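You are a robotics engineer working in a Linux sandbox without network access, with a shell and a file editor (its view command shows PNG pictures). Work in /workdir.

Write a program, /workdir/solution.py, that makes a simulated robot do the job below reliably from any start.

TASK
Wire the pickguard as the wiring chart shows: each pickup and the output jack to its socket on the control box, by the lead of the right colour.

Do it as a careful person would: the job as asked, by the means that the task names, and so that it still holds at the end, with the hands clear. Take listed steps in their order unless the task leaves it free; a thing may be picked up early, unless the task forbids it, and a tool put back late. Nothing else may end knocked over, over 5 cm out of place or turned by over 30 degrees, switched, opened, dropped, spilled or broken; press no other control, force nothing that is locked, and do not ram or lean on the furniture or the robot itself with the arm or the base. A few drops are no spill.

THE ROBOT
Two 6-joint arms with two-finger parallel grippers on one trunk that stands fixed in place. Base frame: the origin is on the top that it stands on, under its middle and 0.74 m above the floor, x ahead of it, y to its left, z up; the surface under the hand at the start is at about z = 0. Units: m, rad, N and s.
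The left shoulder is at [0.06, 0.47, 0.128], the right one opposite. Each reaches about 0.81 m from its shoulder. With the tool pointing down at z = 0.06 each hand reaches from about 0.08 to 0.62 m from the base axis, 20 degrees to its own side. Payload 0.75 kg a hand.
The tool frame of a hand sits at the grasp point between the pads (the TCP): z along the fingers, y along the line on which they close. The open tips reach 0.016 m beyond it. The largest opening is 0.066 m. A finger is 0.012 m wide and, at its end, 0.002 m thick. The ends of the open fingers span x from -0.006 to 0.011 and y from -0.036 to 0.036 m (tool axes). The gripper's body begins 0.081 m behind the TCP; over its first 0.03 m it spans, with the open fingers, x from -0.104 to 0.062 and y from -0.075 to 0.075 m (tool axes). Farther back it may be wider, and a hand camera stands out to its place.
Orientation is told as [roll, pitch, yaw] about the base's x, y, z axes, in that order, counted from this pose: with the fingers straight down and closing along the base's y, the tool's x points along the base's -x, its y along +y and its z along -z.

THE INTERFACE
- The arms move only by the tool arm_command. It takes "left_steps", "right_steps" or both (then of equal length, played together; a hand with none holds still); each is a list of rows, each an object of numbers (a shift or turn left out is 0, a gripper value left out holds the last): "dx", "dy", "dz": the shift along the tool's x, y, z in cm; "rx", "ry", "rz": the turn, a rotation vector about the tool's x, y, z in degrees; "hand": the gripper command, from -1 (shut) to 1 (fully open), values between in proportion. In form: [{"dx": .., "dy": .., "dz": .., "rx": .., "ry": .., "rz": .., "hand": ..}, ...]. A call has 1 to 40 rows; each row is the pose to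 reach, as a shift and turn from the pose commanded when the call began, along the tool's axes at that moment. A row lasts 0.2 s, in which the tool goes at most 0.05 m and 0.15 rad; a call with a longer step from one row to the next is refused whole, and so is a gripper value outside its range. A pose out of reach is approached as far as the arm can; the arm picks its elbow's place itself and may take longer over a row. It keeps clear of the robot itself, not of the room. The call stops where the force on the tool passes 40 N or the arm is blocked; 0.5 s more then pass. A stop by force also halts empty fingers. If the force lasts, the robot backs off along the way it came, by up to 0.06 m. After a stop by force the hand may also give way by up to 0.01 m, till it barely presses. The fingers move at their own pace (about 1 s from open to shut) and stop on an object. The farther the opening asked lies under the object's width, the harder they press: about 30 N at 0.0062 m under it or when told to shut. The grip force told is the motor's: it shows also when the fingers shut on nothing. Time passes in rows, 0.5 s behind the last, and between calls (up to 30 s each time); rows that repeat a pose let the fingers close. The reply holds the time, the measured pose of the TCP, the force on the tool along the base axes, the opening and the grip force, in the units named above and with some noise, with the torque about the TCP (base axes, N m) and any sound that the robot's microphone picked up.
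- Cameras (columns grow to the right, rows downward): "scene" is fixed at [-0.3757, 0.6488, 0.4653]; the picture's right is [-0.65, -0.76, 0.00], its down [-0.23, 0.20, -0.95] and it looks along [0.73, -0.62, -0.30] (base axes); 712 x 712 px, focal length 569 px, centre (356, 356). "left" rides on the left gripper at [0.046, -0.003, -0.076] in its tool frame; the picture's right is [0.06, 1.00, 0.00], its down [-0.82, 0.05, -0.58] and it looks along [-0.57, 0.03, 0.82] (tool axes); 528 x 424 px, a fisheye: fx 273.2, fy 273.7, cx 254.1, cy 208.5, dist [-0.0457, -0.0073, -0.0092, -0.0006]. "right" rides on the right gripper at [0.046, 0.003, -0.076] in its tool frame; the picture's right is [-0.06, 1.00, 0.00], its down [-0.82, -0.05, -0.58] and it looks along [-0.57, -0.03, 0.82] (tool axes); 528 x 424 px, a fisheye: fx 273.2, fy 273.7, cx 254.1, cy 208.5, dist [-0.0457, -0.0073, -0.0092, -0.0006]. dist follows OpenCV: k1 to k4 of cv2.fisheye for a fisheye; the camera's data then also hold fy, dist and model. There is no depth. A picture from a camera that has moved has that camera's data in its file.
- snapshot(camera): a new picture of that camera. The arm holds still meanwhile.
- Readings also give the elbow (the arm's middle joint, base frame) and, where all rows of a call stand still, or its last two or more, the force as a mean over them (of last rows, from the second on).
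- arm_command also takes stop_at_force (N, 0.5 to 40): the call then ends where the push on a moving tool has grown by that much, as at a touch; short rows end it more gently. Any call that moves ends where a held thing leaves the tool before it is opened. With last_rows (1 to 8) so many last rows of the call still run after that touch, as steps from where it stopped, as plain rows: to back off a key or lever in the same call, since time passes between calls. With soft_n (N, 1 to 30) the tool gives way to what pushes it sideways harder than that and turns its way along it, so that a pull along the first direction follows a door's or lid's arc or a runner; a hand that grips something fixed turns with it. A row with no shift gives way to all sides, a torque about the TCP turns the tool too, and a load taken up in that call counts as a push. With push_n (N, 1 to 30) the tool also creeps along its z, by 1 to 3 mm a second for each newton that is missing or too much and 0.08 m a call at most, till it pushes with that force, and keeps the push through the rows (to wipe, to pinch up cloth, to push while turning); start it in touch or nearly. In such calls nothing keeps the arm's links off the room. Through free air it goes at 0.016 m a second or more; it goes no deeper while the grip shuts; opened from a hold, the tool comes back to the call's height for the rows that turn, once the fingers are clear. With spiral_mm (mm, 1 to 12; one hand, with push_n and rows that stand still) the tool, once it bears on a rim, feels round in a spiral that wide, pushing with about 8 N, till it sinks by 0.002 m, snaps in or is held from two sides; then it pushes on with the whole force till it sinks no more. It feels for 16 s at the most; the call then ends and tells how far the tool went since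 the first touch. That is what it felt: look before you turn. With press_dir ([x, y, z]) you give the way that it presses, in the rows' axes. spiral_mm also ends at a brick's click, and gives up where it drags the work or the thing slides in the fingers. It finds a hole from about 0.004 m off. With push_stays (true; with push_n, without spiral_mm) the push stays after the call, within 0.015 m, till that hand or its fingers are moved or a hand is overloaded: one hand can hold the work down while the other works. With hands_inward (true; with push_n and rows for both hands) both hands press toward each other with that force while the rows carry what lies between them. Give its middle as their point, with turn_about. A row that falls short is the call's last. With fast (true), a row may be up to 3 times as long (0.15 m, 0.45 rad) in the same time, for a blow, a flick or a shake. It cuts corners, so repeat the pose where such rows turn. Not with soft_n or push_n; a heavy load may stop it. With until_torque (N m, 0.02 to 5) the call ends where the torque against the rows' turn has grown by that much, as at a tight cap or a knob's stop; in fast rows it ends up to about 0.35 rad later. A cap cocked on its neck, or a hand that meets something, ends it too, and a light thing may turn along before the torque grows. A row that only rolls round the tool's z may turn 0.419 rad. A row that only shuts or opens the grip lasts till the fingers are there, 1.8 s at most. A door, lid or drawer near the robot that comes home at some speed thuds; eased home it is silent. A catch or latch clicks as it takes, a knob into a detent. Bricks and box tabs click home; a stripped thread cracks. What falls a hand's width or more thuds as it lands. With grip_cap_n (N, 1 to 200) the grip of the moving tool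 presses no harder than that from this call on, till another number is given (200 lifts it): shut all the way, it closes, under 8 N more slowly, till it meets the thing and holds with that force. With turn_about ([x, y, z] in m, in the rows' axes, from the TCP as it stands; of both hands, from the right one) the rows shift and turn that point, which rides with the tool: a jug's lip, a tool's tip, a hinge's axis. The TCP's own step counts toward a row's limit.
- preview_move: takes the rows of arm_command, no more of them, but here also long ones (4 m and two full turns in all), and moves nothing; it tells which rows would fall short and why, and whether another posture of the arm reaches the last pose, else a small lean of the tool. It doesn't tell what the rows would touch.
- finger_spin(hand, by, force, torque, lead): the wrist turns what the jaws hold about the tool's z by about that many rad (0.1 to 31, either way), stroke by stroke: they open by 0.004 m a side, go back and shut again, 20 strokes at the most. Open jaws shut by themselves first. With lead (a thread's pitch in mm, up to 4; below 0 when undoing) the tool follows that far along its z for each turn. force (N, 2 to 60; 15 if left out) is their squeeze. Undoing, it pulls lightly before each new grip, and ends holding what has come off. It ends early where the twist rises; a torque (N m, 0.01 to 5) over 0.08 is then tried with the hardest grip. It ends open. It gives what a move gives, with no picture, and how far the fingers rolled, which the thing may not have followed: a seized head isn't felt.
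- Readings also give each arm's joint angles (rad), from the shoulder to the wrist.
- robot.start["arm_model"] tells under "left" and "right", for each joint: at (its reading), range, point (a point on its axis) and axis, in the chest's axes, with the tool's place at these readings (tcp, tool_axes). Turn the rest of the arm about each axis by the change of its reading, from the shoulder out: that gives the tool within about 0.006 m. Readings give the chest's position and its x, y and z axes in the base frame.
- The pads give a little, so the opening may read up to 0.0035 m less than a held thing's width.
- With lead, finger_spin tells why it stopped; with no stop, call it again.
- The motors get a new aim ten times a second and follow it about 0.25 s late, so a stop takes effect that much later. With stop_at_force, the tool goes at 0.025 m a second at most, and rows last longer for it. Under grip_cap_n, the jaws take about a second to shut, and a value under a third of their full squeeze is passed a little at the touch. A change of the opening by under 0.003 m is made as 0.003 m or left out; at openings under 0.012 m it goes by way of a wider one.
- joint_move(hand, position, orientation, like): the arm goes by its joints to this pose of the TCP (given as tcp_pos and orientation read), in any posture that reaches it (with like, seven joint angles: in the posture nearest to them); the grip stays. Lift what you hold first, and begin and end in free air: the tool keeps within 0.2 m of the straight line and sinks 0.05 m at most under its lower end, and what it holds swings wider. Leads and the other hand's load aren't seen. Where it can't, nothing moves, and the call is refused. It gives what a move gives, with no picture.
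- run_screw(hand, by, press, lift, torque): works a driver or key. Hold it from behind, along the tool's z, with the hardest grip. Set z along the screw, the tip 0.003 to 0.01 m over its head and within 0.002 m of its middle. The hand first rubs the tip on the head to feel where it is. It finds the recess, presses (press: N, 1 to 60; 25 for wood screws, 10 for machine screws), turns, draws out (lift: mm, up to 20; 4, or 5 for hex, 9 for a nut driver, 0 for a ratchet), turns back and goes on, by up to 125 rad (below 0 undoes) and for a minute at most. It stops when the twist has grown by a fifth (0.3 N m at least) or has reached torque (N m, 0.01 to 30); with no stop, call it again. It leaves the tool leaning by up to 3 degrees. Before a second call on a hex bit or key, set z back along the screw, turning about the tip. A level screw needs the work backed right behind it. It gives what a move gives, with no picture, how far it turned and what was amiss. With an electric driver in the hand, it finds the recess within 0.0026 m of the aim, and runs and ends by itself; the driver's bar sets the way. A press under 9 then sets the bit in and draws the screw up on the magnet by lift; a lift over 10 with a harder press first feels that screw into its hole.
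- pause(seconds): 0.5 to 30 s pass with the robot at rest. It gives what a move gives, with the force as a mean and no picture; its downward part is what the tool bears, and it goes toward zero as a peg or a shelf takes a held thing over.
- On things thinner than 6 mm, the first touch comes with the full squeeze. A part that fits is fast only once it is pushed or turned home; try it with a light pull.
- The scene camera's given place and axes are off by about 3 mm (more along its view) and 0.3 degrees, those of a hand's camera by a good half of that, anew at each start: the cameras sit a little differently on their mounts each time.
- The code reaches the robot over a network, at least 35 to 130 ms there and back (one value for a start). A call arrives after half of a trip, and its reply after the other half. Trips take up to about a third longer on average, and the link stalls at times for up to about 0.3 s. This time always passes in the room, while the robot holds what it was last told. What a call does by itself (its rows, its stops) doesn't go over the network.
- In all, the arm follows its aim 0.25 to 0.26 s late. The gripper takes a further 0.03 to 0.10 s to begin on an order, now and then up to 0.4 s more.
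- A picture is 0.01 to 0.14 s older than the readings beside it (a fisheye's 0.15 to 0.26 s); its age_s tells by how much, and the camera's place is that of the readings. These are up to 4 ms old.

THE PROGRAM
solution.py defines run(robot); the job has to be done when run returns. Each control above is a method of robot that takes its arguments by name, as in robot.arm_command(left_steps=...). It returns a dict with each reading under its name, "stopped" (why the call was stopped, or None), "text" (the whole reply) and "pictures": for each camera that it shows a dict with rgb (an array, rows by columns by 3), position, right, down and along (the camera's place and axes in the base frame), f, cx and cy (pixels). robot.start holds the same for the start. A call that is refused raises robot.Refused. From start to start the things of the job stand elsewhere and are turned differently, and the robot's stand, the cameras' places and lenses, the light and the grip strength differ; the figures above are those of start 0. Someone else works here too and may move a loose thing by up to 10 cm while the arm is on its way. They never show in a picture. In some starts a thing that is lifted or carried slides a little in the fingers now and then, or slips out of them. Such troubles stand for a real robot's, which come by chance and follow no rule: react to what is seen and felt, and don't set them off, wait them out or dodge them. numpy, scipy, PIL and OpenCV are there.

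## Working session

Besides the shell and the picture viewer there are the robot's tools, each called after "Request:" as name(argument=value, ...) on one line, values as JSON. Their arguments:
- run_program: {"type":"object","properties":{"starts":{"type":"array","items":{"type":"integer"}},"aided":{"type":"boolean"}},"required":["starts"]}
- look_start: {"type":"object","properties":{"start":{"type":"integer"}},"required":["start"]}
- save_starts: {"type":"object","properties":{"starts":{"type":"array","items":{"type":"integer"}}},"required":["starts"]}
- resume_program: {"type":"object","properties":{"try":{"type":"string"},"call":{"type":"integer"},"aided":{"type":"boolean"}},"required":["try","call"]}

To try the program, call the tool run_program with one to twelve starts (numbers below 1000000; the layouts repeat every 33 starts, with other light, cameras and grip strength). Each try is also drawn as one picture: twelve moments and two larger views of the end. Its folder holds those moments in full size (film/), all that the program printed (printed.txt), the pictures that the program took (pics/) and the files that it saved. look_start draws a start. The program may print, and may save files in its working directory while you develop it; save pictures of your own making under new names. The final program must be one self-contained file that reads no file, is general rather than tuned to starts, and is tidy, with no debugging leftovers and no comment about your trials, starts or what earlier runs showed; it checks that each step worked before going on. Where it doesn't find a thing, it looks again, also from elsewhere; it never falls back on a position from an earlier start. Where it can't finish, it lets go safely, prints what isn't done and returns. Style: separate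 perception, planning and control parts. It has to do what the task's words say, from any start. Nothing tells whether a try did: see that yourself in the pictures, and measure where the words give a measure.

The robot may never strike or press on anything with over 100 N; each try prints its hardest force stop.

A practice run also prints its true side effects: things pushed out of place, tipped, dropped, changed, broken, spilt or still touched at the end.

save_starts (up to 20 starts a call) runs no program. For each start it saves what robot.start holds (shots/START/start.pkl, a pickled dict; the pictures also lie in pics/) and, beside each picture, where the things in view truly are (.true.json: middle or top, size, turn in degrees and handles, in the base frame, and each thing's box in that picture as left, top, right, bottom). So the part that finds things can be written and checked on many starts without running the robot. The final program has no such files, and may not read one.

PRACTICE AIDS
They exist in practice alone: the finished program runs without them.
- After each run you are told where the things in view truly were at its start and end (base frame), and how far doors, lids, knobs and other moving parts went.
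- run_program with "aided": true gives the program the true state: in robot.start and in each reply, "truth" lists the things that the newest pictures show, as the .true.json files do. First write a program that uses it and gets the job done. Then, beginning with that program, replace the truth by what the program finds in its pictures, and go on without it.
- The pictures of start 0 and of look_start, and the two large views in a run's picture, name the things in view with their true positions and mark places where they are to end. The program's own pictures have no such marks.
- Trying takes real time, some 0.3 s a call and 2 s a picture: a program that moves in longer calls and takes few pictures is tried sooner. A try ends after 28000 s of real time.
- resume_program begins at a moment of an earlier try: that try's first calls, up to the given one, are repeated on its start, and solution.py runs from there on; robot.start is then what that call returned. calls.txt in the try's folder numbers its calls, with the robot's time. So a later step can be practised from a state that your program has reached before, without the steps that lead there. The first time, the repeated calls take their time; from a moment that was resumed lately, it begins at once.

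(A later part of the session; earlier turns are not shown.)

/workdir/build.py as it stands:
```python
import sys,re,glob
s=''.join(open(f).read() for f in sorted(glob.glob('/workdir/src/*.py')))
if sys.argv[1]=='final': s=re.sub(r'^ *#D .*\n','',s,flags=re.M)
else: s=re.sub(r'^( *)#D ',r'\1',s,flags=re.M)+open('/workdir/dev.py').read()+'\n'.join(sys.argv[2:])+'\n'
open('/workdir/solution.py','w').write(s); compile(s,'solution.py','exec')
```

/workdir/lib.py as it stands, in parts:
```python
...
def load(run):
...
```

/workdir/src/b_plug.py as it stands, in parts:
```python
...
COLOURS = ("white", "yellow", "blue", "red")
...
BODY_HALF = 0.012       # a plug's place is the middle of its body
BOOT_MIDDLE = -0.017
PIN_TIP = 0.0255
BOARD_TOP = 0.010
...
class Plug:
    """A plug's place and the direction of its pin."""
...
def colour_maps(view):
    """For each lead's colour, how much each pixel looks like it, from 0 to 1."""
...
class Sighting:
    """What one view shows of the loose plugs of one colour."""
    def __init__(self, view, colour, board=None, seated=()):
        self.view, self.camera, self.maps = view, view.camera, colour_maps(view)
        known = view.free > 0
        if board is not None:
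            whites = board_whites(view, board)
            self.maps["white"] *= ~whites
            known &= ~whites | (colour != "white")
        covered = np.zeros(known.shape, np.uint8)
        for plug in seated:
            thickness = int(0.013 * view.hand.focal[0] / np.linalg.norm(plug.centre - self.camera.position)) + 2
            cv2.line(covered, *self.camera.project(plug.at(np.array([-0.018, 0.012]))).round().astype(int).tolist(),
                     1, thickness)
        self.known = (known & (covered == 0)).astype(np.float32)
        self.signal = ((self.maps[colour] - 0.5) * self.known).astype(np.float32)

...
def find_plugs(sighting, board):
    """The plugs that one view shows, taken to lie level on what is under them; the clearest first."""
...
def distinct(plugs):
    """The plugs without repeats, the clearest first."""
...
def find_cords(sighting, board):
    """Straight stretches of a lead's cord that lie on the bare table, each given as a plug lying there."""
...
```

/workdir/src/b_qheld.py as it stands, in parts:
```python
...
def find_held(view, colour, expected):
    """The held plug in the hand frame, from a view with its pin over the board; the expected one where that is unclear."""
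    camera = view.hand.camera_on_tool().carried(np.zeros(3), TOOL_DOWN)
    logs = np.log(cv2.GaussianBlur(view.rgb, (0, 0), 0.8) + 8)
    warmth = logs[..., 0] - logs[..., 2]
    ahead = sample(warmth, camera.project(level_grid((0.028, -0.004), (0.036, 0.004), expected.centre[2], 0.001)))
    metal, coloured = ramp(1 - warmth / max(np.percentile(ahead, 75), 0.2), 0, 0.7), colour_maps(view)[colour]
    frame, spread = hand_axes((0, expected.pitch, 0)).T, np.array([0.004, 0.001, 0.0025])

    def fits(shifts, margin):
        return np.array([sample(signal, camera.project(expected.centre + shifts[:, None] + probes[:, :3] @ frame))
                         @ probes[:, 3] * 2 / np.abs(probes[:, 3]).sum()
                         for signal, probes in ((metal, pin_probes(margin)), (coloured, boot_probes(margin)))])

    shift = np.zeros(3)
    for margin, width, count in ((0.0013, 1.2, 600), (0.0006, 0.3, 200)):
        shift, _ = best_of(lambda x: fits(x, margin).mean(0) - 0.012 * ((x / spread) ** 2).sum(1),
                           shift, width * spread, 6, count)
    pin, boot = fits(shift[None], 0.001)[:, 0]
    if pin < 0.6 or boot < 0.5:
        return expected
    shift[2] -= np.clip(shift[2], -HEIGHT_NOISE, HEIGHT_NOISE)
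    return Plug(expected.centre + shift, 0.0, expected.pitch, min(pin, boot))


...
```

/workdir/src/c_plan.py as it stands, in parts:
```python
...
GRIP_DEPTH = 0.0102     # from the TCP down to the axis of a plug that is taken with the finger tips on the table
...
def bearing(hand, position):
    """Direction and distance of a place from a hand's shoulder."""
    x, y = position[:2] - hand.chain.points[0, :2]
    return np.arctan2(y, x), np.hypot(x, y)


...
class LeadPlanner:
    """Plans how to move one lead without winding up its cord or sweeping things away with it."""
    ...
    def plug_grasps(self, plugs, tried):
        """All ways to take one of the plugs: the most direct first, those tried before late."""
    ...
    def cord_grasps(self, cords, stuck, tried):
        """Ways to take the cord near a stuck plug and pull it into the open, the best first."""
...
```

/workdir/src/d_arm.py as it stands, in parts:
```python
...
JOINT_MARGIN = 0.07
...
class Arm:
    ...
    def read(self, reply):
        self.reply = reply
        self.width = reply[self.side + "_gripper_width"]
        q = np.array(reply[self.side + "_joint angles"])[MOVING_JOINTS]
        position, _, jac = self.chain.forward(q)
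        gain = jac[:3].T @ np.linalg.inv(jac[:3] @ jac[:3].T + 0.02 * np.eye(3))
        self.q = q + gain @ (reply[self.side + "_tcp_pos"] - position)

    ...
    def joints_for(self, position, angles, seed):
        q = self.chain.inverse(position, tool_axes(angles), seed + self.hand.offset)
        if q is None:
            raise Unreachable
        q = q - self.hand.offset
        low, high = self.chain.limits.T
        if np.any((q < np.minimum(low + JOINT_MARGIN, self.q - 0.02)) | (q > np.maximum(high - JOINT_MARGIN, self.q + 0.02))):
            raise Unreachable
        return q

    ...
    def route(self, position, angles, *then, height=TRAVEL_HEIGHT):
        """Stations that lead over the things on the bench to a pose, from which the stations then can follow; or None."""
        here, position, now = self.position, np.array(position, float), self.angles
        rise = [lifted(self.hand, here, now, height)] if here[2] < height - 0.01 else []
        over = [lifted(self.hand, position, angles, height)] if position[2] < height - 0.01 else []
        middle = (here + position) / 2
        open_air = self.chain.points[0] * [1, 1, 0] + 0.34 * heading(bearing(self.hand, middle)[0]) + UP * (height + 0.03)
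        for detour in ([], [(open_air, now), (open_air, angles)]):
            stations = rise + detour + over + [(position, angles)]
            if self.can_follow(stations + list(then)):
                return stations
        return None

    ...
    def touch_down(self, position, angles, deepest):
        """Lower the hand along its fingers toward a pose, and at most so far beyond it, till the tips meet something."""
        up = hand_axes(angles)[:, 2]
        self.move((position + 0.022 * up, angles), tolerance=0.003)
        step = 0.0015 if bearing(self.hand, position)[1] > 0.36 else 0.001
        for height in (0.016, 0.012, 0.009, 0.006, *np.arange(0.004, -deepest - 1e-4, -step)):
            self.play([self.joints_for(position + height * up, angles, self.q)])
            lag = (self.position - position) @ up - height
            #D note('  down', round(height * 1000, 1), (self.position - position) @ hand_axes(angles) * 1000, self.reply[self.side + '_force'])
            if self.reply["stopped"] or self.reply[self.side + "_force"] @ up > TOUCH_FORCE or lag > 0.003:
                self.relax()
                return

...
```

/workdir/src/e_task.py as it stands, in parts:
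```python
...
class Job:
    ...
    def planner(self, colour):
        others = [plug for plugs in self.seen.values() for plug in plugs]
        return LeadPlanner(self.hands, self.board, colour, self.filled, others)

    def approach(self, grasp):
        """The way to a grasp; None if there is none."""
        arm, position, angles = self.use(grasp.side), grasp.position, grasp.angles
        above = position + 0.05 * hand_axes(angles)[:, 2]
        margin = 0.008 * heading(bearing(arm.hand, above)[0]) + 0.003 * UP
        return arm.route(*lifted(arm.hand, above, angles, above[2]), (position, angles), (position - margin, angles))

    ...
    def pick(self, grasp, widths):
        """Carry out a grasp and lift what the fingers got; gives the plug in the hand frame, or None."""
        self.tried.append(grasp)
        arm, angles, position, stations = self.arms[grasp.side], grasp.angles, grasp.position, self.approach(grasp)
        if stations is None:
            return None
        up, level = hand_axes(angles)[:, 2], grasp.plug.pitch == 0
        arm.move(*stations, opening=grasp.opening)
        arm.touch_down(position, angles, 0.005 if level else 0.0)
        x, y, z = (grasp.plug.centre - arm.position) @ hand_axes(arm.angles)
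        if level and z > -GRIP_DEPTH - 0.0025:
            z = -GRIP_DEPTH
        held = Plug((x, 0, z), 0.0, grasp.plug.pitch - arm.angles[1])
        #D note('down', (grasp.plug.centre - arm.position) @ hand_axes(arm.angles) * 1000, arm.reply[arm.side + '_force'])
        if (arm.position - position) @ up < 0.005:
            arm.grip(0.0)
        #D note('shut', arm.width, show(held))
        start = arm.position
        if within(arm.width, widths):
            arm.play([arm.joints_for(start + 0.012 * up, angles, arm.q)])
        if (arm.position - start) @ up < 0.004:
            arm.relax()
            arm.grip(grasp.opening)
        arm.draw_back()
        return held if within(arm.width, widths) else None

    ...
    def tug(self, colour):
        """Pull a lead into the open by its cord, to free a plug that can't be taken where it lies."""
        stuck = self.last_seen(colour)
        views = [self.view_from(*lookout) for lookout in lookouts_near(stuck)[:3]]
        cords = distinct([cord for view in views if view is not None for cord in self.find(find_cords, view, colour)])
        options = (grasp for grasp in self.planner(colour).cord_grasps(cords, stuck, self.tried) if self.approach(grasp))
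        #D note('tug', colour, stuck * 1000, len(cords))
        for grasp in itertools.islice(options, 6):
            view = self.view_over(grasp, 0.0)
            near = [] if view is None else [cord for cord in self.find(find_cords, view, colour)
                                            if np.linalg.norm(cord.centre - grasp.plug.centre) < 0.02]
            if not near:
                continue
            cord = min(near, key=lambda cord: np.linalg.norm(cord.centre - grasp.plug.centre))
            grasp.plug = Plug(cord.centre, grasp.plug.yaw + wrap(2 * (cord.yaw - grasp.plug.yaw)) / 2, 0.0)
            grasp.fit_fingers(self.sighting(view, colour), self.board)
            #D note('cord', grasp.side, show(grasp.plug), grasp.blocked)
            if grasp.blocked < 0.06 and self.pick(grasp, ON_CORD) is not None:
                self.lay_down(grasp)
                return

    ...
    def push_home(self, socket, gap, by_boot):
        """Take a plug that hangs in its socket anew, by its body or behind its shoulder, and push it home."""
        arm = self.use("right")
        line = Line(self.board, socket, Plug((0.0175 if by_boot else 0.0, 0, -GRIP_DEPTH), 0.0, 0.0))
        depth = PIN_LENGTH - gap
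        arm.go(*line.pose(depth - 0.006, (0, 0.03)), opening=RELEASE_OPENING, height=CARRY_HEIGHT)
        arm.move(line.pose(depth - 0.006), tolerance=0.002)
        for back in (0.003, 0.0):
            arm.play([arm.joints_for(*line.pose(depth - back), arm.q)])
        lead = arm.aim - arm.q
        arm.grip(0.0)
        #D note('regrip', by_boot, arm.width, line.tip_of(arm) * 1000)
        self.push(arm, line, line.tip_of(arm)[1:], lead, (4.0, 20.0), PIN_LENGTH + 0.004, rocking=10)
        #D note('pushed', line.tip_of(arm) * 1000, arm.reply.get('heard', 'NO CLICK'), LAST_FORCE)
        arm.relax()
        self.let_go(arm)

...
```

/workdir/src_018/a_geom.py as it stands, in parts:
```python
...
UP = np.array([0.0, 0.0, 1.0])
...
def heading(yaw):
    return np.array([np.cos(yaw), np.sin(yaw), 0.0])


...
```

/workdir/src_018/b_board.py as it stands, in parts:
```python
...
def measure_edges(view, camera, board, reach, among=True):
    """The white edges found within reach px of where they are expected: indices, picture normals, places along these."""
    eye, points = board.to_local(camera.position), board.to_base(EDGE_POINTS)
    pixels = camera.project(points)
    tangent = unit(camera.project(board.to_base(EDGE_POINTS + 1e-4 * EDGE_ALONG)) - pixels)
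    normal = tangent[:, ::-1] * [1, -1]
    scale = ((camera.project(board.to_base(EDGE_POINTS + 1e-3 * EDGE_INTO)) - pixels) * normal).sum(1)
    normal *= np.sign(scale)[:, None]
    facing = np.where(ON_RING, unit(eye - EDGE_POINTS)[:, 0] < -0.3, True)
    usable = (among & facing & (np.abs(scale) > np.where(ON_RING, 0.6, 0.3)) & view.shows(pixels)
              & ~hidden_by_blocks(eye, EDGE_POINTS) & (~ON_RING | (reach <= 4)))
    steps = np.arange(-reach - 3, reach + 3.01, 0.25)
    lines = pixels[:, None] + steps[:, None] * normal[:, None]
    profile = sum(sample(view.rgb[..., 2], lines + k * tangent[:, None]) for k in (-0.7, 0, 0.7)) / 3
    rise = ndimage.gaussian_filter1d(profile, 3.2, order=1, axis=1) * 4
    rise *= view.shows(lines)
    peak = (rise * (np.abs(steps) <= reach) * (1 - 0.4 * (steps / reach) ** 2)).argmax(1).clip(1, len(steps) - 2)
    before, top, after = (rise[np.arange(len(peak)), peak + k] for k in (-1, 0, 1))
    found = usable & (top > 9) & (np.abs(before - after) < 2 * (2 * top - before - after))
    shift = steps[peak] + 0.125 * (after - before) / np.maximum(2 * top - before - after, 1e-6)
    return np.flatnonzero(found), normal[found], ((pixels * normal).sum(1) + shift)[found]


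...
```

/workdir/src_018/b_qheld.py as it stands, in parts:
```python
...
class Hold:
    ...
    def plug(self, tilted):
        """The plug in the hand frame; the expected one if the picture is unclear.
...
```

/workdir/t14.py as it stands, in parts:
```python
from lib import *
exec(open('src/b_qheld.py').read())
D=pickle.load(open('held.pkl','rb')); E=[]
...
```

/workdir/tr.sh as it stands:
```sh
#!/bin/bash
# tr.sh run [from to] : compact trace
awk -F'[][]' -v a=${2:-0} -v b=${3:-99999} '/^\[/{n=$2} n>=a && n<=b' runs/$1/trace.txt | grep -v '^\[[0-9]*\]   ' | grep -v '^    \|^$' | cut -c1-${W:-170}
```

```bash
cd /workdir && python3 - <<'EOF'
import re
def sub(f,a,b):
    s=open('src/'+f).read(); assert s.count(a)==1,(f,a,s.count(a)); open('src/'+f,'w').write(s.replace(a,b))
sub('b_plug.py','BOOT_MIDDLE = -0.017\n','BOOT_MIDDLE = -0.0175\n')
sub('e_task.py','Plug((0.0175 if by_boot else 0.0, 0, -GRIP_DEPTH), 0.0, 0.0)','Plug((-BOOT_MIDDLE * by_boot, 0, -GRIP_DEPTH), 0.0, 0.0)')
sub('e_task.py','x, y, z = (grasp.plug.centre - arm.position)','x, _, z = (grasp.plug.centre - arm.position)')
sub('b_plug.py','self.view, self.camera, self.maps = view, view.camera, colour_maps(view)','self.camera, self.maps = view.camera, colour_maps(view)')
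sub('b_board.py','"""The white edges found within reach px of where they are expected: indices, picture normals, places along these."""','"""The white edges found within reach px of where they should be: indices, picture normals, places along these."""')
sub('b_qheld.py','"""The held plug in the hand frame, from a view with its pin over the board; the expected one where that is unclear."""','"""The held plug in the hand frame, from a view with its pin over the board; the expected one if that is unclear."""')
sub('d_arm.py','''        if np.any((q < np.minimum(low + JOINT_MARGIN, self.q - 0.02)) | (q > np.maximum(high - JOINT_MARGIN, self.q + 0.02))):
''','''        low, high = np.minimum(low + JOINT_MARGIN, self.q - 0.02), np.maximum(high - JOINT_MARGIN, self.q + 0.02)
        if np.any((q < low) | (q > high)):
''')
sub('d_arm.py','"""Stations that lead over the things on the bench to a pose, from which the stations then can follow; or None."""','"""Stations that lead over the things on the bench to a pose, from which further ones can follow; or None."""')
sub('d_arm.py','''        middle = (here + position) / 2
        open_air = self.chain.points[0] * [1, 1, 0] + 0.34 * heading(bearing(self.hand, middle)[0]) + UP * (height + 0.03)
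''','''        direction = bearing(self.hand, (here + position) / 2)[0]
        open_air = np.r_[self.chain.points[0, :2], height + 0.03] + 0.34 * heading(direction)
''')
sub('d_arm.py','"""Lower the hand along its fingers toward a pose, and at most so far beyond it, till the tips meet something."""','"""Lower the hand along its fingers to a pose, and at most so far beyond it, till the tips meet something."""')
sub('e_task.py','''        options = (grasp for grasp in self.planner(colour).cord_grasps(cords, stuck, self.tried) if self.approach(grasp))
''','''        options = filter(self.approach, self.planner(colour).cord_grasps(cords, stuck, self.tried))
''')
EOF
python3 build.py final && python3 lint.py
cat > t17.py <<'EOF'
from lib import *
import time
run=sys.argv[1]
L,H,V,b=load(run)
for colour in COLOURS:
    plugs=distinct([p for v in V[:18] for p in find_plugs(Sighting(v,colour,b),b) if p.score>0.75])
    t=time.time()
    G=LeadPlanner(H,b,colour,set(),plugs).plug_grasps(plugs[:2],[])
    print(colour,[(p.centre*1000,round(np.degrees(p.yaw))) for p in plugs],'%.1fs'%(time.time()-t))
    for g in G[:3]: print('   ',g.side,g.backwards,g.lean,g.plug.centre*1000,g.angles,'%.2f'%g.cost,g.places[0][1]*1000,g.places[0][2])
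    t=time.time()
    cords=distinct([c for v in V[:6] for c in find_cords(Sighting(v,colour,b),b)])
    if plugs:
        C=LeadPlanner(H,b,colour,set(),plugs).cord_grasps(cords,plugs[0].centre,[])
        print('  cords',len(cords),len(C),'%.1fs'%(time.time()-t))
        for g in C[:2]: print('   ',g.side,g.plug.centre*1000,g.angles,'%.2f'%g.cost,g.places[0][1]*1000)
EOF
python3 t17.py 018_start5
```

```text
unused local reach in refine
unused local x in scores
unused local margin in scores
unused local shifts in fits
unused local stations in subdivided
unused local section in meets_board
unused local colour in inspect
unused globals []
unused attrs set()
white [(array([290.83,  96.82,   5.  ]), 210), (array([267.84, 134.87,   5.  ]), 206), (array([ 187.23, -272.92,    5.  ]), 36)] 0.1s
    left True 0 [267.84 134.87   5.  ] [0.   0.   0.45] 1.48 [174.04 -57.72  17.2 ] [ 0.    0.   -3.15]
    left False 0 [290.83  96.82   5.  ] [ 0.    0.   -2.62] 2.21 [174.04 -57.72  17.2 ] [ 0.  0. -0.]
    left True 0.4 [267.84 134.87   5.  ] [0.   0.4  0.45] 2.28 [169.13 -57.7   18.61] [ 0.    0.4  -3.15]
  cords 25 30 1.0s
    left [321.58 117.56   5.  ] [0.   0.   0.39] 0.98 [234.28   0.61  27.  ]
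    left [321.58 117.56   5.  ] [ 0.    0.   -2.75] 1.07 [234.28   0.61  27.  ]
yellow [(array([195.42, -21.97,   5.  ]), 73), (array([155.89,  -9.54,   5.  ]), 73)] 0.2s
    right False 0 [195.42 -21.97   5.  ] [0.   0.   1.27] -0.82 [ 173.32 -233.43   17.2 ] [ 0.  0. -0.]
    right False 0 [155.89  -9.54   5.  ] [0.   0.   1.28] 1.37 [ 173.32 -233.43   17.2 ] [ 0.  0. -0.]
    left False 0 [195.42 -21.97   5.  ] [0.   0.   1.27] 1.83 [144.04 -57.6   17.2 ] [ 0.  0. -0.]
  cords 23 33 0.5s
    right [183.76 -61.33   5.  ] [0.   0.   1.31] -0.82 [ 143.8  -116.17   27.  ]
    right [149.78 -28.8    5.  ] [0.   0.   1.31] -0.67 [143.92 -86.88  27.  ]
blue [(array([ 209.12, -243.76,    5.  ]), 75), (array([ 249.65, -254.55,    5.  ]), 75)] 0.1s
    right False 0 [ 249.65 -254.55    5.  ] [0.   0.   1.31] -1.52 [ 173.08 -292.     17.2 ] [ 0.  0. -0.]
    right True 0 [ 249.65 -254.55    5.  ] [ 0.    0.   -1.83] 0.75 [ 173.08 -292.     17.2 ] [ 0.    0.   -1.57]
    right False 0.4 [ 249.65 -254.55    5.  ] [0.   0.4  1.31] 1.40 [ 177.99 -292.02   18.61] [ 0.   0.4 -0. ]
  cords 15 21 0.5s
    right [ 199.11 -283.96    5.  ] [0.   0.   1.18] -0.74 [ 143.32 -233.31   27.  ]
    right [ 195.02 -295.83    5.  ] [0.   0.   1.18] -0.58 [ 143.2  -262.59   27.  ]
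red [(array([ 229.92, -507.76,    5.  ]), 174), (array([ 226.26, -548.9 ,    5.  ]), 174)] 0.0s
    right True 0 [ 226.26 -548.9     5.  ] [ 0.    0.   -0.11] 1.32 [ 173.08 -292.     17.2 ] [0.   0.   3.14]
    right True 0.4 [ 226.26 -548.9     5.  ] [ 0.    0.4  -0.11] 2.12 [ 168.17 -291.98   18.61] [0.   0.4  3.14]
    right True -0.4 [ 226.26 -548.9     5.  ] [ 0.   -0.4  -0.11] 2.12 [ 177.99 -292.02   18.61] [ 0.   -0.4   3.14]
  cords 12 15 0.5s
    right [ 263.38 -512.75    5.  ] [ 0.    0.   -0.13] 0.87 [ 232.96 -321.53   27.  ]
    right [ 278.19 -512.97    5.  ] [ 0.  0. -0.] 1.07 [ 232.96 -321.53   27.  ]
```

```bash
cd /workdir && python3 build.py dev && cp -r src src_019
```

```text
(no output)
```

Request:
run_program(starts=[2,4,5,8,9,10,11,12], aided=true)

```text
start 2: the program ran to its end; ended at 713 s after 799 calls; force stops 0; side effects: none; picture: runs/019_start2/film.png
truly, at the start (base frame, m): white lead middle [0.266, 0.059, 0.002]; white plug middle [0.167, 0.023, 0.005], turned 83.0 degrees; white plug middle [0.172, 0.065, 0.005], turned 83.0 degrees; yellow lead middle [0.2, -0.143, 0.002]; yellow plug middle [0.206, -0.05, 0.005], turned -17.0 degrees; yellow plug middle [0.246, -0.063, 0.005], turned -17.0 degrees; blue lead middle [0.228, -0.375, 0.002]; blue plug middle [0.249, -0.297, 0.005], turned -30.0 degrees; blue plug middle [0.286, -0.318, 0.005], turned -30.0 degrees; red lead middle [0.481, -0.466, 0.002]; red plug middle [0.413, -0.5, 0.005], turned 100.0 degrees; red plug middle [0.405, -0.458, 0.005], turned 100.0 degrees; long tone bar middle [0.315, 0.37, 0.007], turned 0.0 degrees; bridge plate middle [0.435, 0.31, 0.01], turned 0.0 degrees; plate rest middle [0.435, 0.31, 0.004], turned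 -90.0 degrees; short tone bar middle [0.305, 0.33, 0.006], turned 0.0 degrees
truly, at the end (base frame, m): white lead middle [0.325, -0.079, 0.024]; white plug middle [0.393, 0.0, 0.038], turned 90.0 degrees; white plug middle [0.393, -0.166, 0.038], turned -90.0 degrees; yellow lead middle [0.312, -0.126, 0.02]; yellow plug middle [0.393, -0.053, 0.038], turned -90.0 degrees; yellow plug middle [0.394, -0.2, 0.039], turned -90.0 degrees; blue lead middle [0.362, -0.184, 0.039]; blue plug middle [0.393, -0.106, 0.039], turned 94.0 degrees; blue plug middle [0.394, -0.234, 0.039], turned -90.0 degrees; red lead middle [0.326, -0.307, 0.026]; red plug middle [0.394, -0.268, 0.038], turned -90.0 degrees; red plug middle [0.394, -0.36, 0.038], turned -90.0 degrees; long tone bar middle [0.315, 0.37, 0.007], turned 0.0 degrees; short tone bar middle [0.305, 0.33, 0.006], turned 0.0 degrees; finger brace middle [0.29, 0.29, 0.005], turned 0.0 degrees; finger brace middle [0.295, 0.255, 0.005], turned -2.0 degrees
All four leads are plugged in as the chart shows.

start 4: the program ran to its end; ended at 603 s after 731 calls; force stops 0; side effects: none; picture: runs/019_start4/film.png
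truly, at the start (base frame, m): white lead middle [0.248, 0.055, 0.002]; white plug middle [0.164, -0.004, 0.005], turned 113.0 degrees; white plug middle [0.147, 0.034, 0.005], turned 113.0 degrees; yellow lead middle [0.247, -0.165, 0.002]; yellow plug middle [0.246, -0.074, 0.005], turned -22.0 degrees; yellow plug middle [0.285, -0.089, 0.005], turned -22.0 degrees; blue lead middle [0.21, -0.302, 0.002]; blue plug middle [0.198, -0.222, 0.005], turned -6.0 degrees; blue plug middle [0.24, -0.226, 0.005], turned -6.0 degrees; red lead middle [0.347, -0.399, 0.004]; red plug middle [0.296, -0.42, 0.005], turned 123.0 degrees; red plug middle [0.272, -0.385, 0.005], turned 123.0 degrees; long tone bar middle [0.315, 0.37, 0.007], turned 0.0 degrees; bridge plate middle [0.435, 0.31, 0.01], turned 0.0 degrees; bracing leaflet middle [0.633, 0.595, 0.133], turned -90.0 degrees; plate rest middle [0.435, 0.31, 0.004], turned -90.0 degrees
truly, at the end (base frame, m): white lead middle [0.32, -0.096, 0.032]; white plug middle [0.393, 0.0, 0.038], turned -90.0 degrees; white plug middle [0.394, -0.166, 0.038], turned -90.0 degrees; yellow lead middle [0.317, -0.14, 0.018]; yellow plug middle [0.393, -0.053, 0.038], turned -90.0 degrees; yellow plug middle [0.394, -0.2, 0.039], turned -90.0 degrees; blue lead middle [0.324, -0.171, 0.021]; blue plug middle [0.394, -0.106, 0.038], turned -90.0 degrees; blue plug middle [0.393, -0.234, 0.038], turned -90.0 degrees; red lead middle [0.332, -0.297, 0.034]; red plug middle [0.394, -0.268, 0.039], turned -90.0 degrees; red plug middle [0.394, -0.36, 0.038], turned -90.0 degrees; long tone bar middle [0.315, 0.37, 0.007], turned 0.0 degrees; short tone bar middle [0.305, 0.33, 0.006], turned 0.0 degrees; finger brace middle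 [0.29, 0.29, 0.005], turned 0.0 degrees; finger brace middle [0.295, 0.255, 0.005], turned -2.0 degrees
All four leads are plugged in as the chart shows.

start 5: the program ran to its end; ended at 734 s after 862 calls; force stops 0; side effects: none; picture: runs/019_start5/film.png
truly, at the start (base frame, m): white lead middle [0.365, 0.164, 0.002]; white plug middle [0.285, 0.099, 0.005], turned 117.0 degrees; white plug middle [0.266, 0.136, 0.005], turned 117.0 degrees; yellow lead middle [0.15, -0.097, 0.002]; yellow plug middle [0.196, -0.016, 0.005], turned -17.0 degrees; blue lead middle [0.209, -0.319, 0.002]; blue plug middle [0.21, -0.238, 0.005], turned -15.0 degrees; blue plug middle [0.25, -0.249, 0.005], turned -15.0 degrees; red lead middle [0.298, -0.533, 0.002]; red plug middle [0.223, -0.546, 0.005], turned 84.0 degrees; red plug middle [0.228, -0.504, 0.005], turned 84.0 degrees; bracing leaflet middle [0.583, 0.545, 0.133], turned -90.0 degrees; long tone bar middle [0.265, 0.32, 0.007], turned 0.0 degrees; bridge plate middle [0.385, 0.26, 0.01], turned 0.0 degrees; plate rest middle [0.385, 0.26, 0.004], turned -90.0 degrees; wiring chart middle [0.584, -0.21, 0.133], turned -90.0 degrees
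truly, at the end (base frame, m): white lead middle [0.288, -0.131, 0.041]; white plug middle [0.344, -0.05, 0.039], turned 90.0 degrees; white plug middle [0.344, -0.216, 0.039], turned -89.0 degrees; yellow lead middle [0.263, -0.177, 0.02]; yellow plug middle [0.344, -0.103, 0.038], turned -90.0 degrees; yellow plug middle [0.344, -0.25, 0.039], turned -90.0 degrees; blue lead middle [0.274, -0.221, 0.023]; blue plug middle [0.343, -0.156, 0.038], turned -90.0 degrees; blue plug middle [0.344, -0.284, 0.038], turned -90.0 degrees; red lead middle [0.277, -0.358, 0.049]; red plug middle [0.344, -0.41, 0.039], turned -115.0 degrees; red plug middle [0.344, -0.318, 0.038], turned 89.0 degrees; long tone bar middle [0.265, 0.32, 0.007], turned 0.0 degrees; short tone bar middle [0.255, 0.28, 0.006], turned 0.0 degrees; finger brace middle [0.24, 0.24, 0.005], turned 0.0 degrees; bridge plate middle [0.385, 0.26, 0.01], turned 0.0 degrees
All four leads are plugged in as the chart shows.

start 8: the program ran to its end; ended at 817 s after 898 calls; force stops 0; side effects: none; picture: runs/019_start8/film.png
truly, at the start (base frame, m): white lead middle [0.419, 0.137, 0.002]; white plug middle [0.334, 0.079, 0.005], turned 113.0 degrees; white plug middle [0.318, 0.118, 0.005], turned 112.0 degrees; yellow lead middle [0.137, -0.239, 0.002]; yellow plug middle [0.136, -0.146, 0.005], turned -13.0 degrees; yellow plug middle [0.177, -0.156, 0.005], turned -13.0 degrees; blue lead middle [0.245, -0.38, 0.002]; blue plug middle [0.203, -0.32, 0.005], turned 33.0 degrees; blue plug middle [0.239, -0.298, 0.005], turned 33.0 degrees; red lead middle [0.312, -0.454, 0.002]; red plug middle [0.254, -0.478, 0.005], turned 115.0 degrees; red plug middle [0.236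, -0.44, 0.005], turned 115.0 degrees; bracing leaflet middle [0.583, 0.545, 0.133], turned -90.0 degrees; long tone bar middle [0.265, 0.32, 0.007], turned 0.0 degrees; bridge plate middle [0.385, 0.26, 0.01], turned 0.0 degrees; plate rest middle [0.385, 0.26, 0.004], turned -90.0 degrees
truly, at the end (base frame, m): white lead middle [0.265, -0.134, 0.033]; white plug middle [0.344, -0.05, 0.039], turned -90.0 degrees; white plug middle [0.344, -0.216, 0.039], turned -90.0 degrees; yellow lead middle [0.262, -0.176, 0.021]; yellow plug middle [0.344, -0.103, 0.039], turned -90.0 degrees; yellow plug middle [0.344, -0.25, 0.039], turned -90.0 degrees; blue lead middle [0.275, -0.216, 0.022]; blue plug middle [0.344, -0.156, 0.039], turned -90.0 degrees; blue plug middle [0.344, -0.284, 0.038], turned -90.0 degrees; red lead middle [0.281, -0.349, 0.038]; red plug middle [0.344, -0.318, 0.038], turned -90.0 degrees; red plug middle [0.344, -0.41, 0.039], turned -91.0 degrees; long tone bar middle [0.265, 0.32, 0.007], turned 0.0 degrees; short tone bar middle [0.255, 0.28, 0.006], turned 0.0 degrees; finger brace middle [0.24, 0.24, 0.005], turned 0.0 degrees; bridge plate middle [0.385, 0.26, 0.01], turned 0.0 degrees
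All four leads are plugged in as the chart shows.

start 9: the program ran to its end; ended at 774 s after 862 calls; force stops 0; side effects: none; picture: runs/019_start9/film.png
truly, at the start (base frame, m): white lead middle [0.364, 0.182, 0.002]; white plug middle [0.269, 0.143, 0.005], turned 100.0 degrees; white plug middle [0.262, 0.184, 0.005], turned 100.0 degrees; yellow lead middle [0.203, -0.088, 0.002]; yellow plug middle [0.237, -0.001, 0.005], turned -35.0 degrees; yellow plug middle [0.271, -0.025, 0.005], turned -35.0 degrees; blue lead middle [0.29, -0.347, 0.002]; blue plug middle [0.23, -0.292, 0.005], turned 33.0 degrees; blue plug middle [0.266, -0.269, 0.005], turned 33.0 degrees; red lead middle [0.461, -0.456, 0.002]; red plug middle [0.402, -0.503, 0.005], turned 112.0 degrees; red plug middle [0.386, -0.464, 0.005], turned 112.0 degrees; long tone bar middle [0.315, 0.37, 0.007], turned 0.0 degrees; bridge plate middle [0.435, 0.31, 0.01], turned 0.0 degrees; plate rest middle [0.435, 0.31, 0.004], turned -90.0 degrees; short tone bar middle [0.305, 0.33, 0.006], turned 0.0 degrees
truly, at the end (base frame, m): white lead middle [0.314, -0.083, 0.029]; white plug middle [0.393, 0.0, 0.039], turned 90.0 degrees; white plug middle [0.394, -0.166, 0.039], turned -90.0 degrees; yellow lead middle [0.313, -0.128, 0.019]; yellow plug middle [0.393, -0.053, 0.038], turned -90.0 degrees; yellow plug middle [0.394, -0.2, 0.038], turned -90.0 degrees; blue lead middle [0.325, -0.171, 0.02]; blue plug middle [0.394, -0.106, 0.039], turned -90.0 degrees; blue plug middle [0.393, -0.234, 0.039], turned -90.0 degrees; red lead middle [0.375, -0.303, 0.032]; red plug middle [0.394, -0.268, 0.039], turned -90.0 degrees; red plug middle [0.394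, -0.36, 0.038], turned 90.0 degrees; long tone bar middle [0.315, 0.37, 0.007], turned 0.0 degrees; short tone bar middle [0.305, 0.33, 0.006], turned 0.0 degrees; finger brace middle [0.29, 0.29, 0.005], turned 0.0 degrees; finger brace middle [0.295, 0.255, 0.005], turned -2.0 degrees
All four leads are plugged in as the chart shows.

start 10: the program ran to its end; ended at 824 s after 935 calls; force stops 1, the hardest at 40 N; side effects: none; picture: runs/019_start10/film.png
truly, at the start (base frame, m): white lead middle [0.467, 0.221, 0.002]; white plug middle [0.373, 0.18, 0.005], turned 101.0 degrees; white plug middle [0.364, 0.221, 0.005], turned 101.0 degrees; yellow lead middle [0.291, -0.056, 0.002]; yellow plug middle [0.228, 0.008, 0.005], turned 38.0 degrees; yellow plug middle [0.261, 0.034, 0.005], turned 38.0 degrees; blue lead middle [0.215, -0.264, 0.002]; blue plug middle [0.199, -0.185, 0.005], turned -3.0 degrees; blue plug middle [0.241, -0.187, 0.005], turned -3.0 degrees; red lead middle [0.321, -0.463, 0.002]; red plug middle [0.246, -0.456, 0.005], turned 68.0 degrees; red plug middle [0.262, -0.417, 0.005], turned 68.0 degrees; long tone bar middle [0.315, 0.37, 0.007], turned 0.0 degrees; bridge plate middle [0.435, 0.31, 0.01], turned 0.0 degrees; plate rest middle [0.435, 0.31, 0.004], turned -90.0 degrees; short tone bar middle [0.305, 0.33, 0.006], turned 0.0 degrees
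truly, at the end (base frame, m): white lead middle [0.385, -0.096, 0.045]; white plug middle [0.393, 0.0, 0.039], turned -92.0 degrees; white plug middle [0.394, -0.166, 0.038], turned -90.0 degrees; yellow lead middle [0.313, -0.123, 0.02]; yellow plug middle [0.394, -0.053, 0.039], turned -90.0 degrees; blue lead middle [0.324, -0.172, 0.024]; blue plug middle [0.394, -0.106, 0.039], turned -90.0 degrees; blue plug middle [0.394, -0.234, 0.039], turned -90.0 degrees; red lead middle [0.365, -0.317, 0.025]; red plug middle [0.393, -0.36, 0.039], turned -90.0 degrees; red plug middle [0.394, -0.268, 0.038], turned -90.0 degrees; long tone bar middle [0.315, 0.37, 0.007], turned 0.0 degrees; short tone bar middle [0.305, 0.33, 0.006], turned 0.0 degrees; finger brace middle [0.29, 0.29, 0.005], turned 0.0 degrees; finger brace middle [0.295, 0.255, 0.005], turned -2.0 degrees; bridge plate middle [0.435, 0.31, 0.01], turned 0.0 degrees
All four leads are plugged in as the chart shows.

start 11: the program ran to its end; ended at 1912 s after 2168 calls; force stops 1, the hardest at 40 N; side effects: none; picture: runs/019_start11/film.png
truly, at the start (base frame, m): white lead middle [0.402, 0.236, 0.002]; white plug middle [0.325, 0.172, 0.005], turned 124.0 degrees; white plug middle [0.301, 0.207, 0.005], turned 124.0 degrees; yellow lead middle [0.122, -0.119, 0.002]; yellow plug middle [0.163, -0.035, 0.005], turned -39.0 degrees; yellow plug middle [0.195, -0.062, 0.005], turned -39.0 degrees; blue lead middle [0.21, -0.301, 0.002]; blue plug middle [0.23, -0.223, 0.005], turned -29.0 degrees; blue plug middle [0.267, -0.244, 0.005], turned -29.0 degrees; red lead middle [0.357, -0.436, 0.002]; red plug middle [0.287, -0.465, 0.005], turned 96.0 degrees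; red plug middle [0.282, -0.423, 0.005], turned 96.0 degrees; long tone bar middle [0.315, 0.37, 0.007], turned 0.0 degrees; bridge plate middle [0.435, 0.31, 0.01], turned 0.0 degrees; plate rest middle [0.435, 0.31, 0.004], turned -90.0 degrees; short tone bar middle [0.305, 0.33, 0.006], turned 0.0 degrees
truly, at the end (base frame, m): white lead middle [0.304, -0.088, 0.027]; white plug middle [0.391, 0.0, 0.039], turned 90.0 degrees; white plug middle [0.39, -0.166, 0.038], turned -90.0 degrees; yellow lead middle [0.313, -0.127, 0.02]; yellow plug middle [0.393, -0.053, 0.039], turned -90.0 degrees; yellow plug middle [0.394, -0.2, 0.038], turned -90.0 degrees; blue lead middle [0.324, -0.171, 0.023]; blue plug middle [0.393, -0.106, 0.039], turned -90.0 degrees; blue plug middle [0.394, -0.234, 0.039], turned -90.0 degrees; red lead middle [0.327, -0.31, 0.049]; red plug middle [0.394, -0.36, 0.039], turned 143.0 degrees; red plug middle [0.394, -0.268, 0.039], turned 90.0 degrees; long tone bar middle [0.315, 0.37, 0.007], turned 0.0 degrees; short tone bar middle [0.305, 0.33, 0.006], turned 0.0 degrees; finger brace middle [0.29, 0.29, 0.005], turned 0.0 degrees; finger brace middle [0.295, 0.255, 0.005], turned -2.0 degrees
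Not done: the white plug is not home in N; the white plug is not home in NECK

start 12: the program ran to its end; ended at 1776 s after 2147 calls; force stops 0; side effects: none; picture: runs/019_start12/film.png
truly, at the start (base frame, m): white lead middle [0.453, 0.15, 0.002]; white plug middle [0.356, 0.115, 0.005], turned 98.0 degrees; white plug middle [0.351, 0.157, 0.005], turned 98.0 degrees; yellow lead middle [0.19, -0.213, 0.002]; yellow plug middle [0.12, -0.152, 0.005], turned 36.0 degrees; yellow plug middle [0.154, -0.128, 0.005], turned 36.0 degrees; blue lead middle [0.23, -0.391, 0.002]; blue plug middle [0.208, -0.313, 0.005], turned 1.0 degrees; blue plug middle [0.25, -0.312, 0.005], turned 1.0 degrees; red lead middle [0.283, -0.509, 0.002]; red plug middle [0.22, -0.55, 0.005], turned 107.0 degrees; red plug middle [0.208, -0.51, 0.005], turned 107.0 degrees; bracing leaflet middle [0.583, 0.545, 0.133], turned -90.0 degrees; long tone bar middle [0.265, 0.32, 0.007], turned 0.0 degrees; bridge plate middle [0.385, 0.26, 0.01], turned 0.0 degrees; plate rest middle [0.385, 0.26, 0.004], turned -90.0 degrees
truly, at the end (base frame, m): white lead middle [0.325, -0.145, 0.045]; white plug middle [0.343, -0.05, 0.038], turned 89.0 degrees; white plug middle [0.344, -0.216, 0.039], turned -90.0 degrees; yellow lead middle [0.263, -0.177, 0.02]; yellow plug middle [0.344, -0.103, 0.038], turned -90.0 degrees; yellow plug middle [0.344, -0.25, 0.039], turned -90.0 degrees; blue lead middle [0.274, -0.221, 0.023]; blue plug middle [0.343, -0.156, 0.039], turned -90.0 degrees; blue plug middle [0.344, -0.284, 0.038], turned -90.0 degrees; red lead middle [0.237, -0.29, 0.016]; red plug middle [0.343, -0.318, 0.039], turned -90.0 degrees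; red plug middle [0.183, -0.296, 0.005], turned 40.0 degrees; long tone bar middle [0.265, 0.32, 0.007], turned 0.0 degrees; short tone bar middle [0.255, 0.28, 0.006], turned 0.0 degrees; finger brace middle [0.24, 0.24, 0.005], turned 0.0 degrees; bridge plate middle [0.385, 0.26, 0.01], turned 0.0 degrees
Not done: the red plug is not home in JACK
```

```bash
cd /workdir && W=150 ./tr.sh 019_start11 | awk -F'[][]' '$2>560' | head -120
```

```text
[562] gap JACK [-0.68 -0.82 -9.13] [1.]
[568] search white ['(329.2 174.7 5.0 y214 p0.0 s1.00)', '(305.7 209.8 5.0 y213 p0.0 s0.98)']
[581] inspect 3 (305.3 208.9 6.4 y215 p-0.7 s0.97) TRUE [301. 207.   5.] y214 t90
[581] grasp left True 0 [0.  0.  0.6] 0.0 0.022 cost 1.47 blocked 0.00
[593] down [ -0.78  -0.75 -11.72] [-1.4, 1.9, -3.1]
[594] shut 0.0091 (-0.8 0.0 -10.2 y0 p-0.1 s0.00)
[615] laid [227.1  -33.41  19.14] [-0.    0.01 -2.1 ] 0.0091
[636] search white ['(192.1 -30.6 5.0 y102 p0.0 s0.87)', '(305.4 144.3 5.0 y81 p0.0 s0.84)', '(330.7 -6.2 5.0 y298 p0.0 s0.52)']
[649] inspect 3 (192.6 -32.2 7.7 y100 p-5.7 s0.73) TRUE [190. -30.   5.] y100 t90
[649] grasp right False 0 [0.   0.   1.75] 0.0 0.022 cost -0.69 blocked 0.00
[662] down [ -1.56  -0.09 -10.53] [-0.7, 1.1, -1.8]
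[663] shut 0.0091 (-1.6 0.0 -10.2 y0 p0.4 s0.00)
[670] held white N 0.0091 (-1.6 0.0 -10.2 y0 p0.4 s0.00) (-1.1 -0.4 -10.2 y0 p0.4 s0.85) hand [ 346.67 -166.15   48.72] TRUE [ 346. -166.   38.] y0 t9
[677] glide [-1.83 -0.37 -0.22] aim (0, 0) pitch -0.01
[688] pushed True [13.19 -0.02  0.03] snap 12.0
[695] gap N [ -0.11   0.05 -47.02] [0.53]
[699] gap N [ -0.96   0.06 -39.86] [0.55]
[705] search white ['(303.7 119.2 5.0 y78 p0.0 s1.00)', '(326.2 -61.3 5.0 y272 p0.0 s0.66)', '(319.0 308.5 5.0 y77 p0.0 s0.65)']
[718] inspect 3 (302.3 119.5 6.3 y78 p-0.4 s0.96) TRUE [301. 122.   5.] y259 t90
[718] grasp left False 0 [0.   0.   1.37] 0.0 0.022 cost 1.32 blocked 0.00
[734] down [  0.03  -0.15 -12.  ] [-2.7, 1.9, -1.6]
[735] shut 0.0091 (0.0 0.0 -10.2 y0 p0.0 s0.00)
[742] laid [225.92  -2.9   17.04] [-0.   -0.   -0.01] 0.0091
[751] search white ['(217.3 6.8 5.0 y24 p0.0 s0.79)', '(261.3 -161.7 5.0 y110 p0.0 s0.51)']
[764] inspect 3 (217.0 7.7 6.9 y24 p-1.5 s0.76) TRUE [217.   8.   5.] y204 t90
[764] grasp right False 0 [0.   0.   0.42] 0.0 0.022 cost -0.74 blocked 0.00
[777] down [ -0.56  -1.54 -10.74] [2.4, 7.7, 2.0]
[778] shut 0.0091 (-0.6 0.0 -10.2 y0 p0.4 s0.00)
[785] held white NECK 0.0091 (-0.6 0.0 -10.2 y0 p0.4 s0.00) (-1.3 -0.3 -10.2 y0 p0.4 s0.84) hand [345.44   1.52  48.87] TRUE [344.   2.  38.] y180 t90
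[793] glide [-1.51 -0.71  2.34] aim (0, 0) pitch -0.01
[806] pushed True [12.6  -0.48 -0.14] snap 14.0
[813] gap NECK [ -1.01  -0.89 -27.25] [0.54]
[907] search white ['(391.0 -4.2 31.0 y1 p0.0 s0.75)', '(317.2 -154.0 5.0 y247 p0.0 s0.62)', '(319.1 309.6 5.0 y78 p0.0 s0.61)']
[914] inspect 1 (388.2 2.7 31.0 y-5 p0.0 s0.60) TRUE [393.   0.  38.] y180 t91
[921] inspect 1 (394.3 -1.2 31.0 y-0 p0.0 s0.66) TRUE [393.   0.  38.] y180 t91
[921] grasp left False 0 [ 0.  0. -0.] 0.0 0.022 cost 1.85 blocked 0.00
[939] down [  0.76  -0.48 -12.17] [-3.9, 5.1, 3.3]
[940] shut 0.0076 (0.8 0.0 -10.2 y0 p0.1 s0.00)
[1033] search white ['(390.3 -5.3 31.0 y1 p0.0 s0.74)', '(305.7 -108.8 5.0 y117 p0.0 s0.64)', '(295.0 -123.2 5.0 y127 p0.0 s0.58)']
[1038] inspect 1 (388.2 3.6 31.0 y-6 p0.0 s0.61) TRUE [393.   0.  39.] y180 t89
[1038] grasp right False 0 [ 0.    0.   -0.11] 0.004 0.022 cost -0.39 blocked 0.05
[1052] down [ -3.05   0.38 -16.94] [-0.8, -2.5, -3.9]
[1052] shut 0.0217 (-3.1 0.0 -16.9 y0 p0.3 s0.00)
[1146] search white ['(390.4 -4.8 31.0 y1 p0.0 s0.74)', '(318.6 -161.4 5.0 y128 p0.0 s0.62)', '(295.7 -123.9 5.0 y128 p0.0 s0.55)']
[1151] inspect 1 (388.2 3.6 31.0 y-6 p0.0 s0.61) TRUE [393.   0.  39.] y180 t89
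[1151] grasp right False 0 [ 0.    0.   -0.11] 0.0 0.022 cost 1.12 blocked 0.00
[1167] down [ -0.76  -0.15 -10.47] [-7.2, -11.2, 2.6]
[1168] shut 0.0078 (-0.8 0.0 -10.2 y0 p0.0 s0.00)
[1188] tug white [390.44  -4.75  31.  ] 16
[1193] cord right (316.7 -36.7 5.0 y53 p0.0 s0.00) 3.3208737e-05
[1205] down [ -0.9   -2.74 -14.35] [-2.1, 1.5, 3.6]
[1206] shut 0.0 (-0.9 0.0 -14.4 y0 p0.7 s0.00)
[1215] cord right (301.9 -46.5 5.0 y37 p0.0 s0.00) 0.0
[1228] down [ -3.48  -2.11 -14.87] [0.6, 2.5, -0.8]
[1229] shut 0.0 (-3.5 0.0 -14.9 y0 p1.2 s0.00)
[1237] cord right (287.3 -62.5 5.0 y68 p0.0 s0.00) 0.002145765
[1250] down [  0.16   0.89 -10.39] [3.1, 2.7, 0.9]
[1251] shut 0.0009 (0.2 0.0 -10.2 y0 p-0.1 s0.00)
[1259] cord right (288.8 -59.8 5.0 y60 p0.0 s0.00) 0.00082552776
[1272] down [ -2.8   -0.22 -10.65] [0.4, 1.2, 4.4]
[1273] shut 0.0013 (-2.8 0.0 -10.2 y0 p0.4 s0.00)
[1279] HEARD pop
[1281] laid [217.8  -90.32  25.78] [0.   0.   0.92] 0.0011
[1375] search white ['(320.7 -24.0 5.0 y323 p0.0 s0.78)', '(329.6 -10.0 5.0 y-4 p0.0 s0.77)', '(319.6 -154.5 5.0 y249 p0.0 s0.70)']
[1388] inspect 3 (319.5 -14.5 18.2 y339 p-30.3 s0.93) TRUE [320. -15.  17.] y164 t120
[1388] grasp right False 0 [ 0.   -0.53 -0.36] 0.0 0.022 cost -1.29 blocked 0.00
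[1399] down [ -0.34  -3.05 -11.02] [-0.7, -1.7, 1.4]
[1400] shut 0.0093 (-0.3 0.0 -11.0 y0 p0.0 s0.00)
[1407] held white NECK 0.0093 (-0.3 0.0 -11.0 y0 p0.0 s0.00) (-1.6 -0.6 -13.8 y0 p0.0 s0.84) hand [345.43   1.16  47.96] TRUE [342.   1.  37.] y179 t8
[1415] glide [-1.5   0.14  1.9 ] aim (0, 0) pitch -0.11
[1423] pushed False [ 4.1  -0.43 -4.54] NO CLICK 8.0
[1428] held white NECK 0.0091 (-0.3 0.0 -11.0 y0 p0.0 s0.00) (-3.7 -0.1 -9.6 y0 p0.0 s0.84) hand [343.32   0.59  51.4 ] TRUE [340.   0.  41.] y180 t93
[1436] glide [-2.97 -0.8  -3.02] aim (0, 0) pitch -0.00
[1442] pushed False [-0.8  -0.71 -4.04] NO CLICK 8.0
[1449] held white NECK 0.0091 (-0.3 0.0 -11.0 y0 p0.0 s0.00) (-4.9 -0.2 -6.2 y0 p0.0 s0.81) hand [347.57   0.68  49.56] TRUE [344.   1.  39.] y180 t97
[1452] held white NECK 0.0091 (-0.3 0.0 -11.0 y0 p0.0 s0.00) (-5.0 -0.2 -6.3 y0 p0.0 s0.82) hand [345.01   0.63  50.73] TRUE [342.   1.  41.] y180 t97
[1456] held white NECK 0.0091 (-0.3 0.0 -11.0 y0 p0.0 s0.00) (-4.4 0.0 -6.8 y0 p0.0 s0.78) hand [348.46   0.33  51.92] TRUE [345.   0.  42.] y180 t97
[1464] glide [-1.98  2.74  0.55] aim (0.0015, 0) pitch -0.00
[1469] pushed False [-2.1   4.37  0.01] NO CLICK 8.0
[1474] held white NECK 0.0091 (-0.3 0.0 -11.0 y0 p0.0 s0.00) (-4.9 -0.0 -6.6 y0 p0.0 s0.76) hand [345.9   -1.25  49.8 ] TRUE [342.  -1.  40.] y180 t98
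[1481] glide [-3.51 -1.05 -0.3 ] aim (-0.0015, 0) pitch -0.00
[1488] pushed False [ 0.83  0.11 -1.24] NO CLICK 8.0
[1493] laid [223.95  -5.3   17.2 ] [-0.   -0.01 -0.  ] 0.0091
[1499] gap NECK [-0.06 -1.75 14.29] [0.05]
[1503] search white ['(222.0 -7.1 5.0 y30 p0.0 s0.89)']
[1516] inspect 3 (221.9 -6.0 5.4 y31 p-0.2 s0.92) TRUE [221.  -6.   5.] y211 t90
[1516] grasp right False 0 [0.   0.   0.53] 0.0 0.022 cost -0.84 blocked 0.00
[1530] down [ -1.51  -0.94 -10.66] [2.1, 3.5, 3.0]
[1531] shut 0.0091 (-1.5 0.0 -10.2 y0 p0.4 s0.00)
[1538] held white NECK 0.0091 (-1.5 0.0 -10.2 y0 p0.4 s0.00) (-2.0 -0.3 -10.2 y0 p0.4 s0.82) hand [346.38   0.8   47.98] TRUE [344.   1.  38.] y180 t9
[1546] glide [-2.84 -0.67  2.59] aim (0, 0) pitch -0.01
[1552] pushed False [-0.82 -0.67  9.22] NO CLICK 8.0
[1557] held white NECK 0.0091 (-1.5 0.0 -10.2 y0 p0.4 s0.00) (-1.6 -0.2 -10.9 y0 p0.4 s0.85) hand [346.17   0.76  49.38] TRUE [344.   1.  39.] y180 t8
[1565] glide [-1.84 -0.72 -1.41] aim (0, 0) pitch -0.01
[1570] pushed False [-0.43  1.98 -0.62] NO CLICK 8.0
[1577] held white NECK 0.0091 (-1.5 0.0 -10.2 y0 p0.4 s0.00) (-1.6 -0.4 -10.9 y0 p0.4 s0.88) hand [346.06  -0.57  48.04] TRUE [344.  -1.  38.] y180 t8
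[1585] glide [-1.47  0.38 -2.03] aim (0, -0.0017) pitch -0.03
[1591] pushed False [ 0.66  1.14 -2.98] NO CLICK 8.0
[1598] held white NECK 0.0091 (-1.5 0.0 -10.2 y0 p0.4 s0.00) (-2.8 -0.0 -9.9 y0 p0.4 s0.80) hand [346.64   1.03  50.08] TRUE [344.   1.  40.] y180 t92
[1606] glide [-1.77  0.61  1.47] aim (0, 0.0017) pitch 0.01
[1617] pushed True [12.84 -0.05 -0.45] snap 12.0
[1625] gap NECK [ -0.41  -0.32 -34.47] [0.35]
[1719] search white ['(390.6 -4.4 31.0 y1 p0.0 s0.74)', '(319.7 -154.1 5.0 y249 p0.0 s0.69)', '(320.9 -55.9 5.0 y37 p0.0 s0.68)']
[1735] inspect 2 (391.5 -1.1 35.5 y3 p4.6 s0.44) TRUE [393.   0.  38.] y180 t91
[1752] inspect 3 (393.9 0.3 36.0 y-0 p7.8 s0.54) TRUE [393.   0.  38.] y180 t91
[1765] inspect 3 (318.3 -69.6 -8.3 y62 p-78.0 s0.09) TRUE [393.   0.  38.] y180 t91
[1778] inspect 3 (310.6 -159.8 3.4 y272 p28.9 s0.13) TRUE [ 390. -166.   38.] y0 t90
[1795] tug white [390.62  -4.36  31.  ] 23
[1800] cord right (296.5 -40.3 5.0 y38 p0.0 s0.00) 0.0038400753
[1815] down [  0.37  -0.42 -10.24] [-0.8, 0.0, 1.4]
[1816] shut 0.0 (0.4 0.0 -10.2 y0 p-0.0 s0.00)
[1829] cord right (287.1 -51.2 5.0 y15 p0.0 s0.00) 0.0
[1835] down [ -1.13  -2.72 -24.97] [3.0, 8.2, 1.0]
[1835] shut 0.0217 (-1.1 0.0 -25.0 y0 p0.7 s0.00)
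[1843] cord right (276.3 -55.4 5.0 y22 p0.0 s0.00) 0.002404633
[1857] down [ -0.24  -0.01 -10.73] [-0.1, 0.6, 2.9]
[1858] shut 0.0002 (-0.2 0.0 -10.2 y0 p0.2 s0.00)
[1866] cord right (266.5 -59.4 5.0 y210 p0.0 s0.00) 0.008742406
[1880] down [  1.24  -0.79 -10.62] [0.5, 3.2, 4.3]
[1881] shut 0.0013 (1.2 0.0 -10.2 y0 p0.3 s0.00)
```

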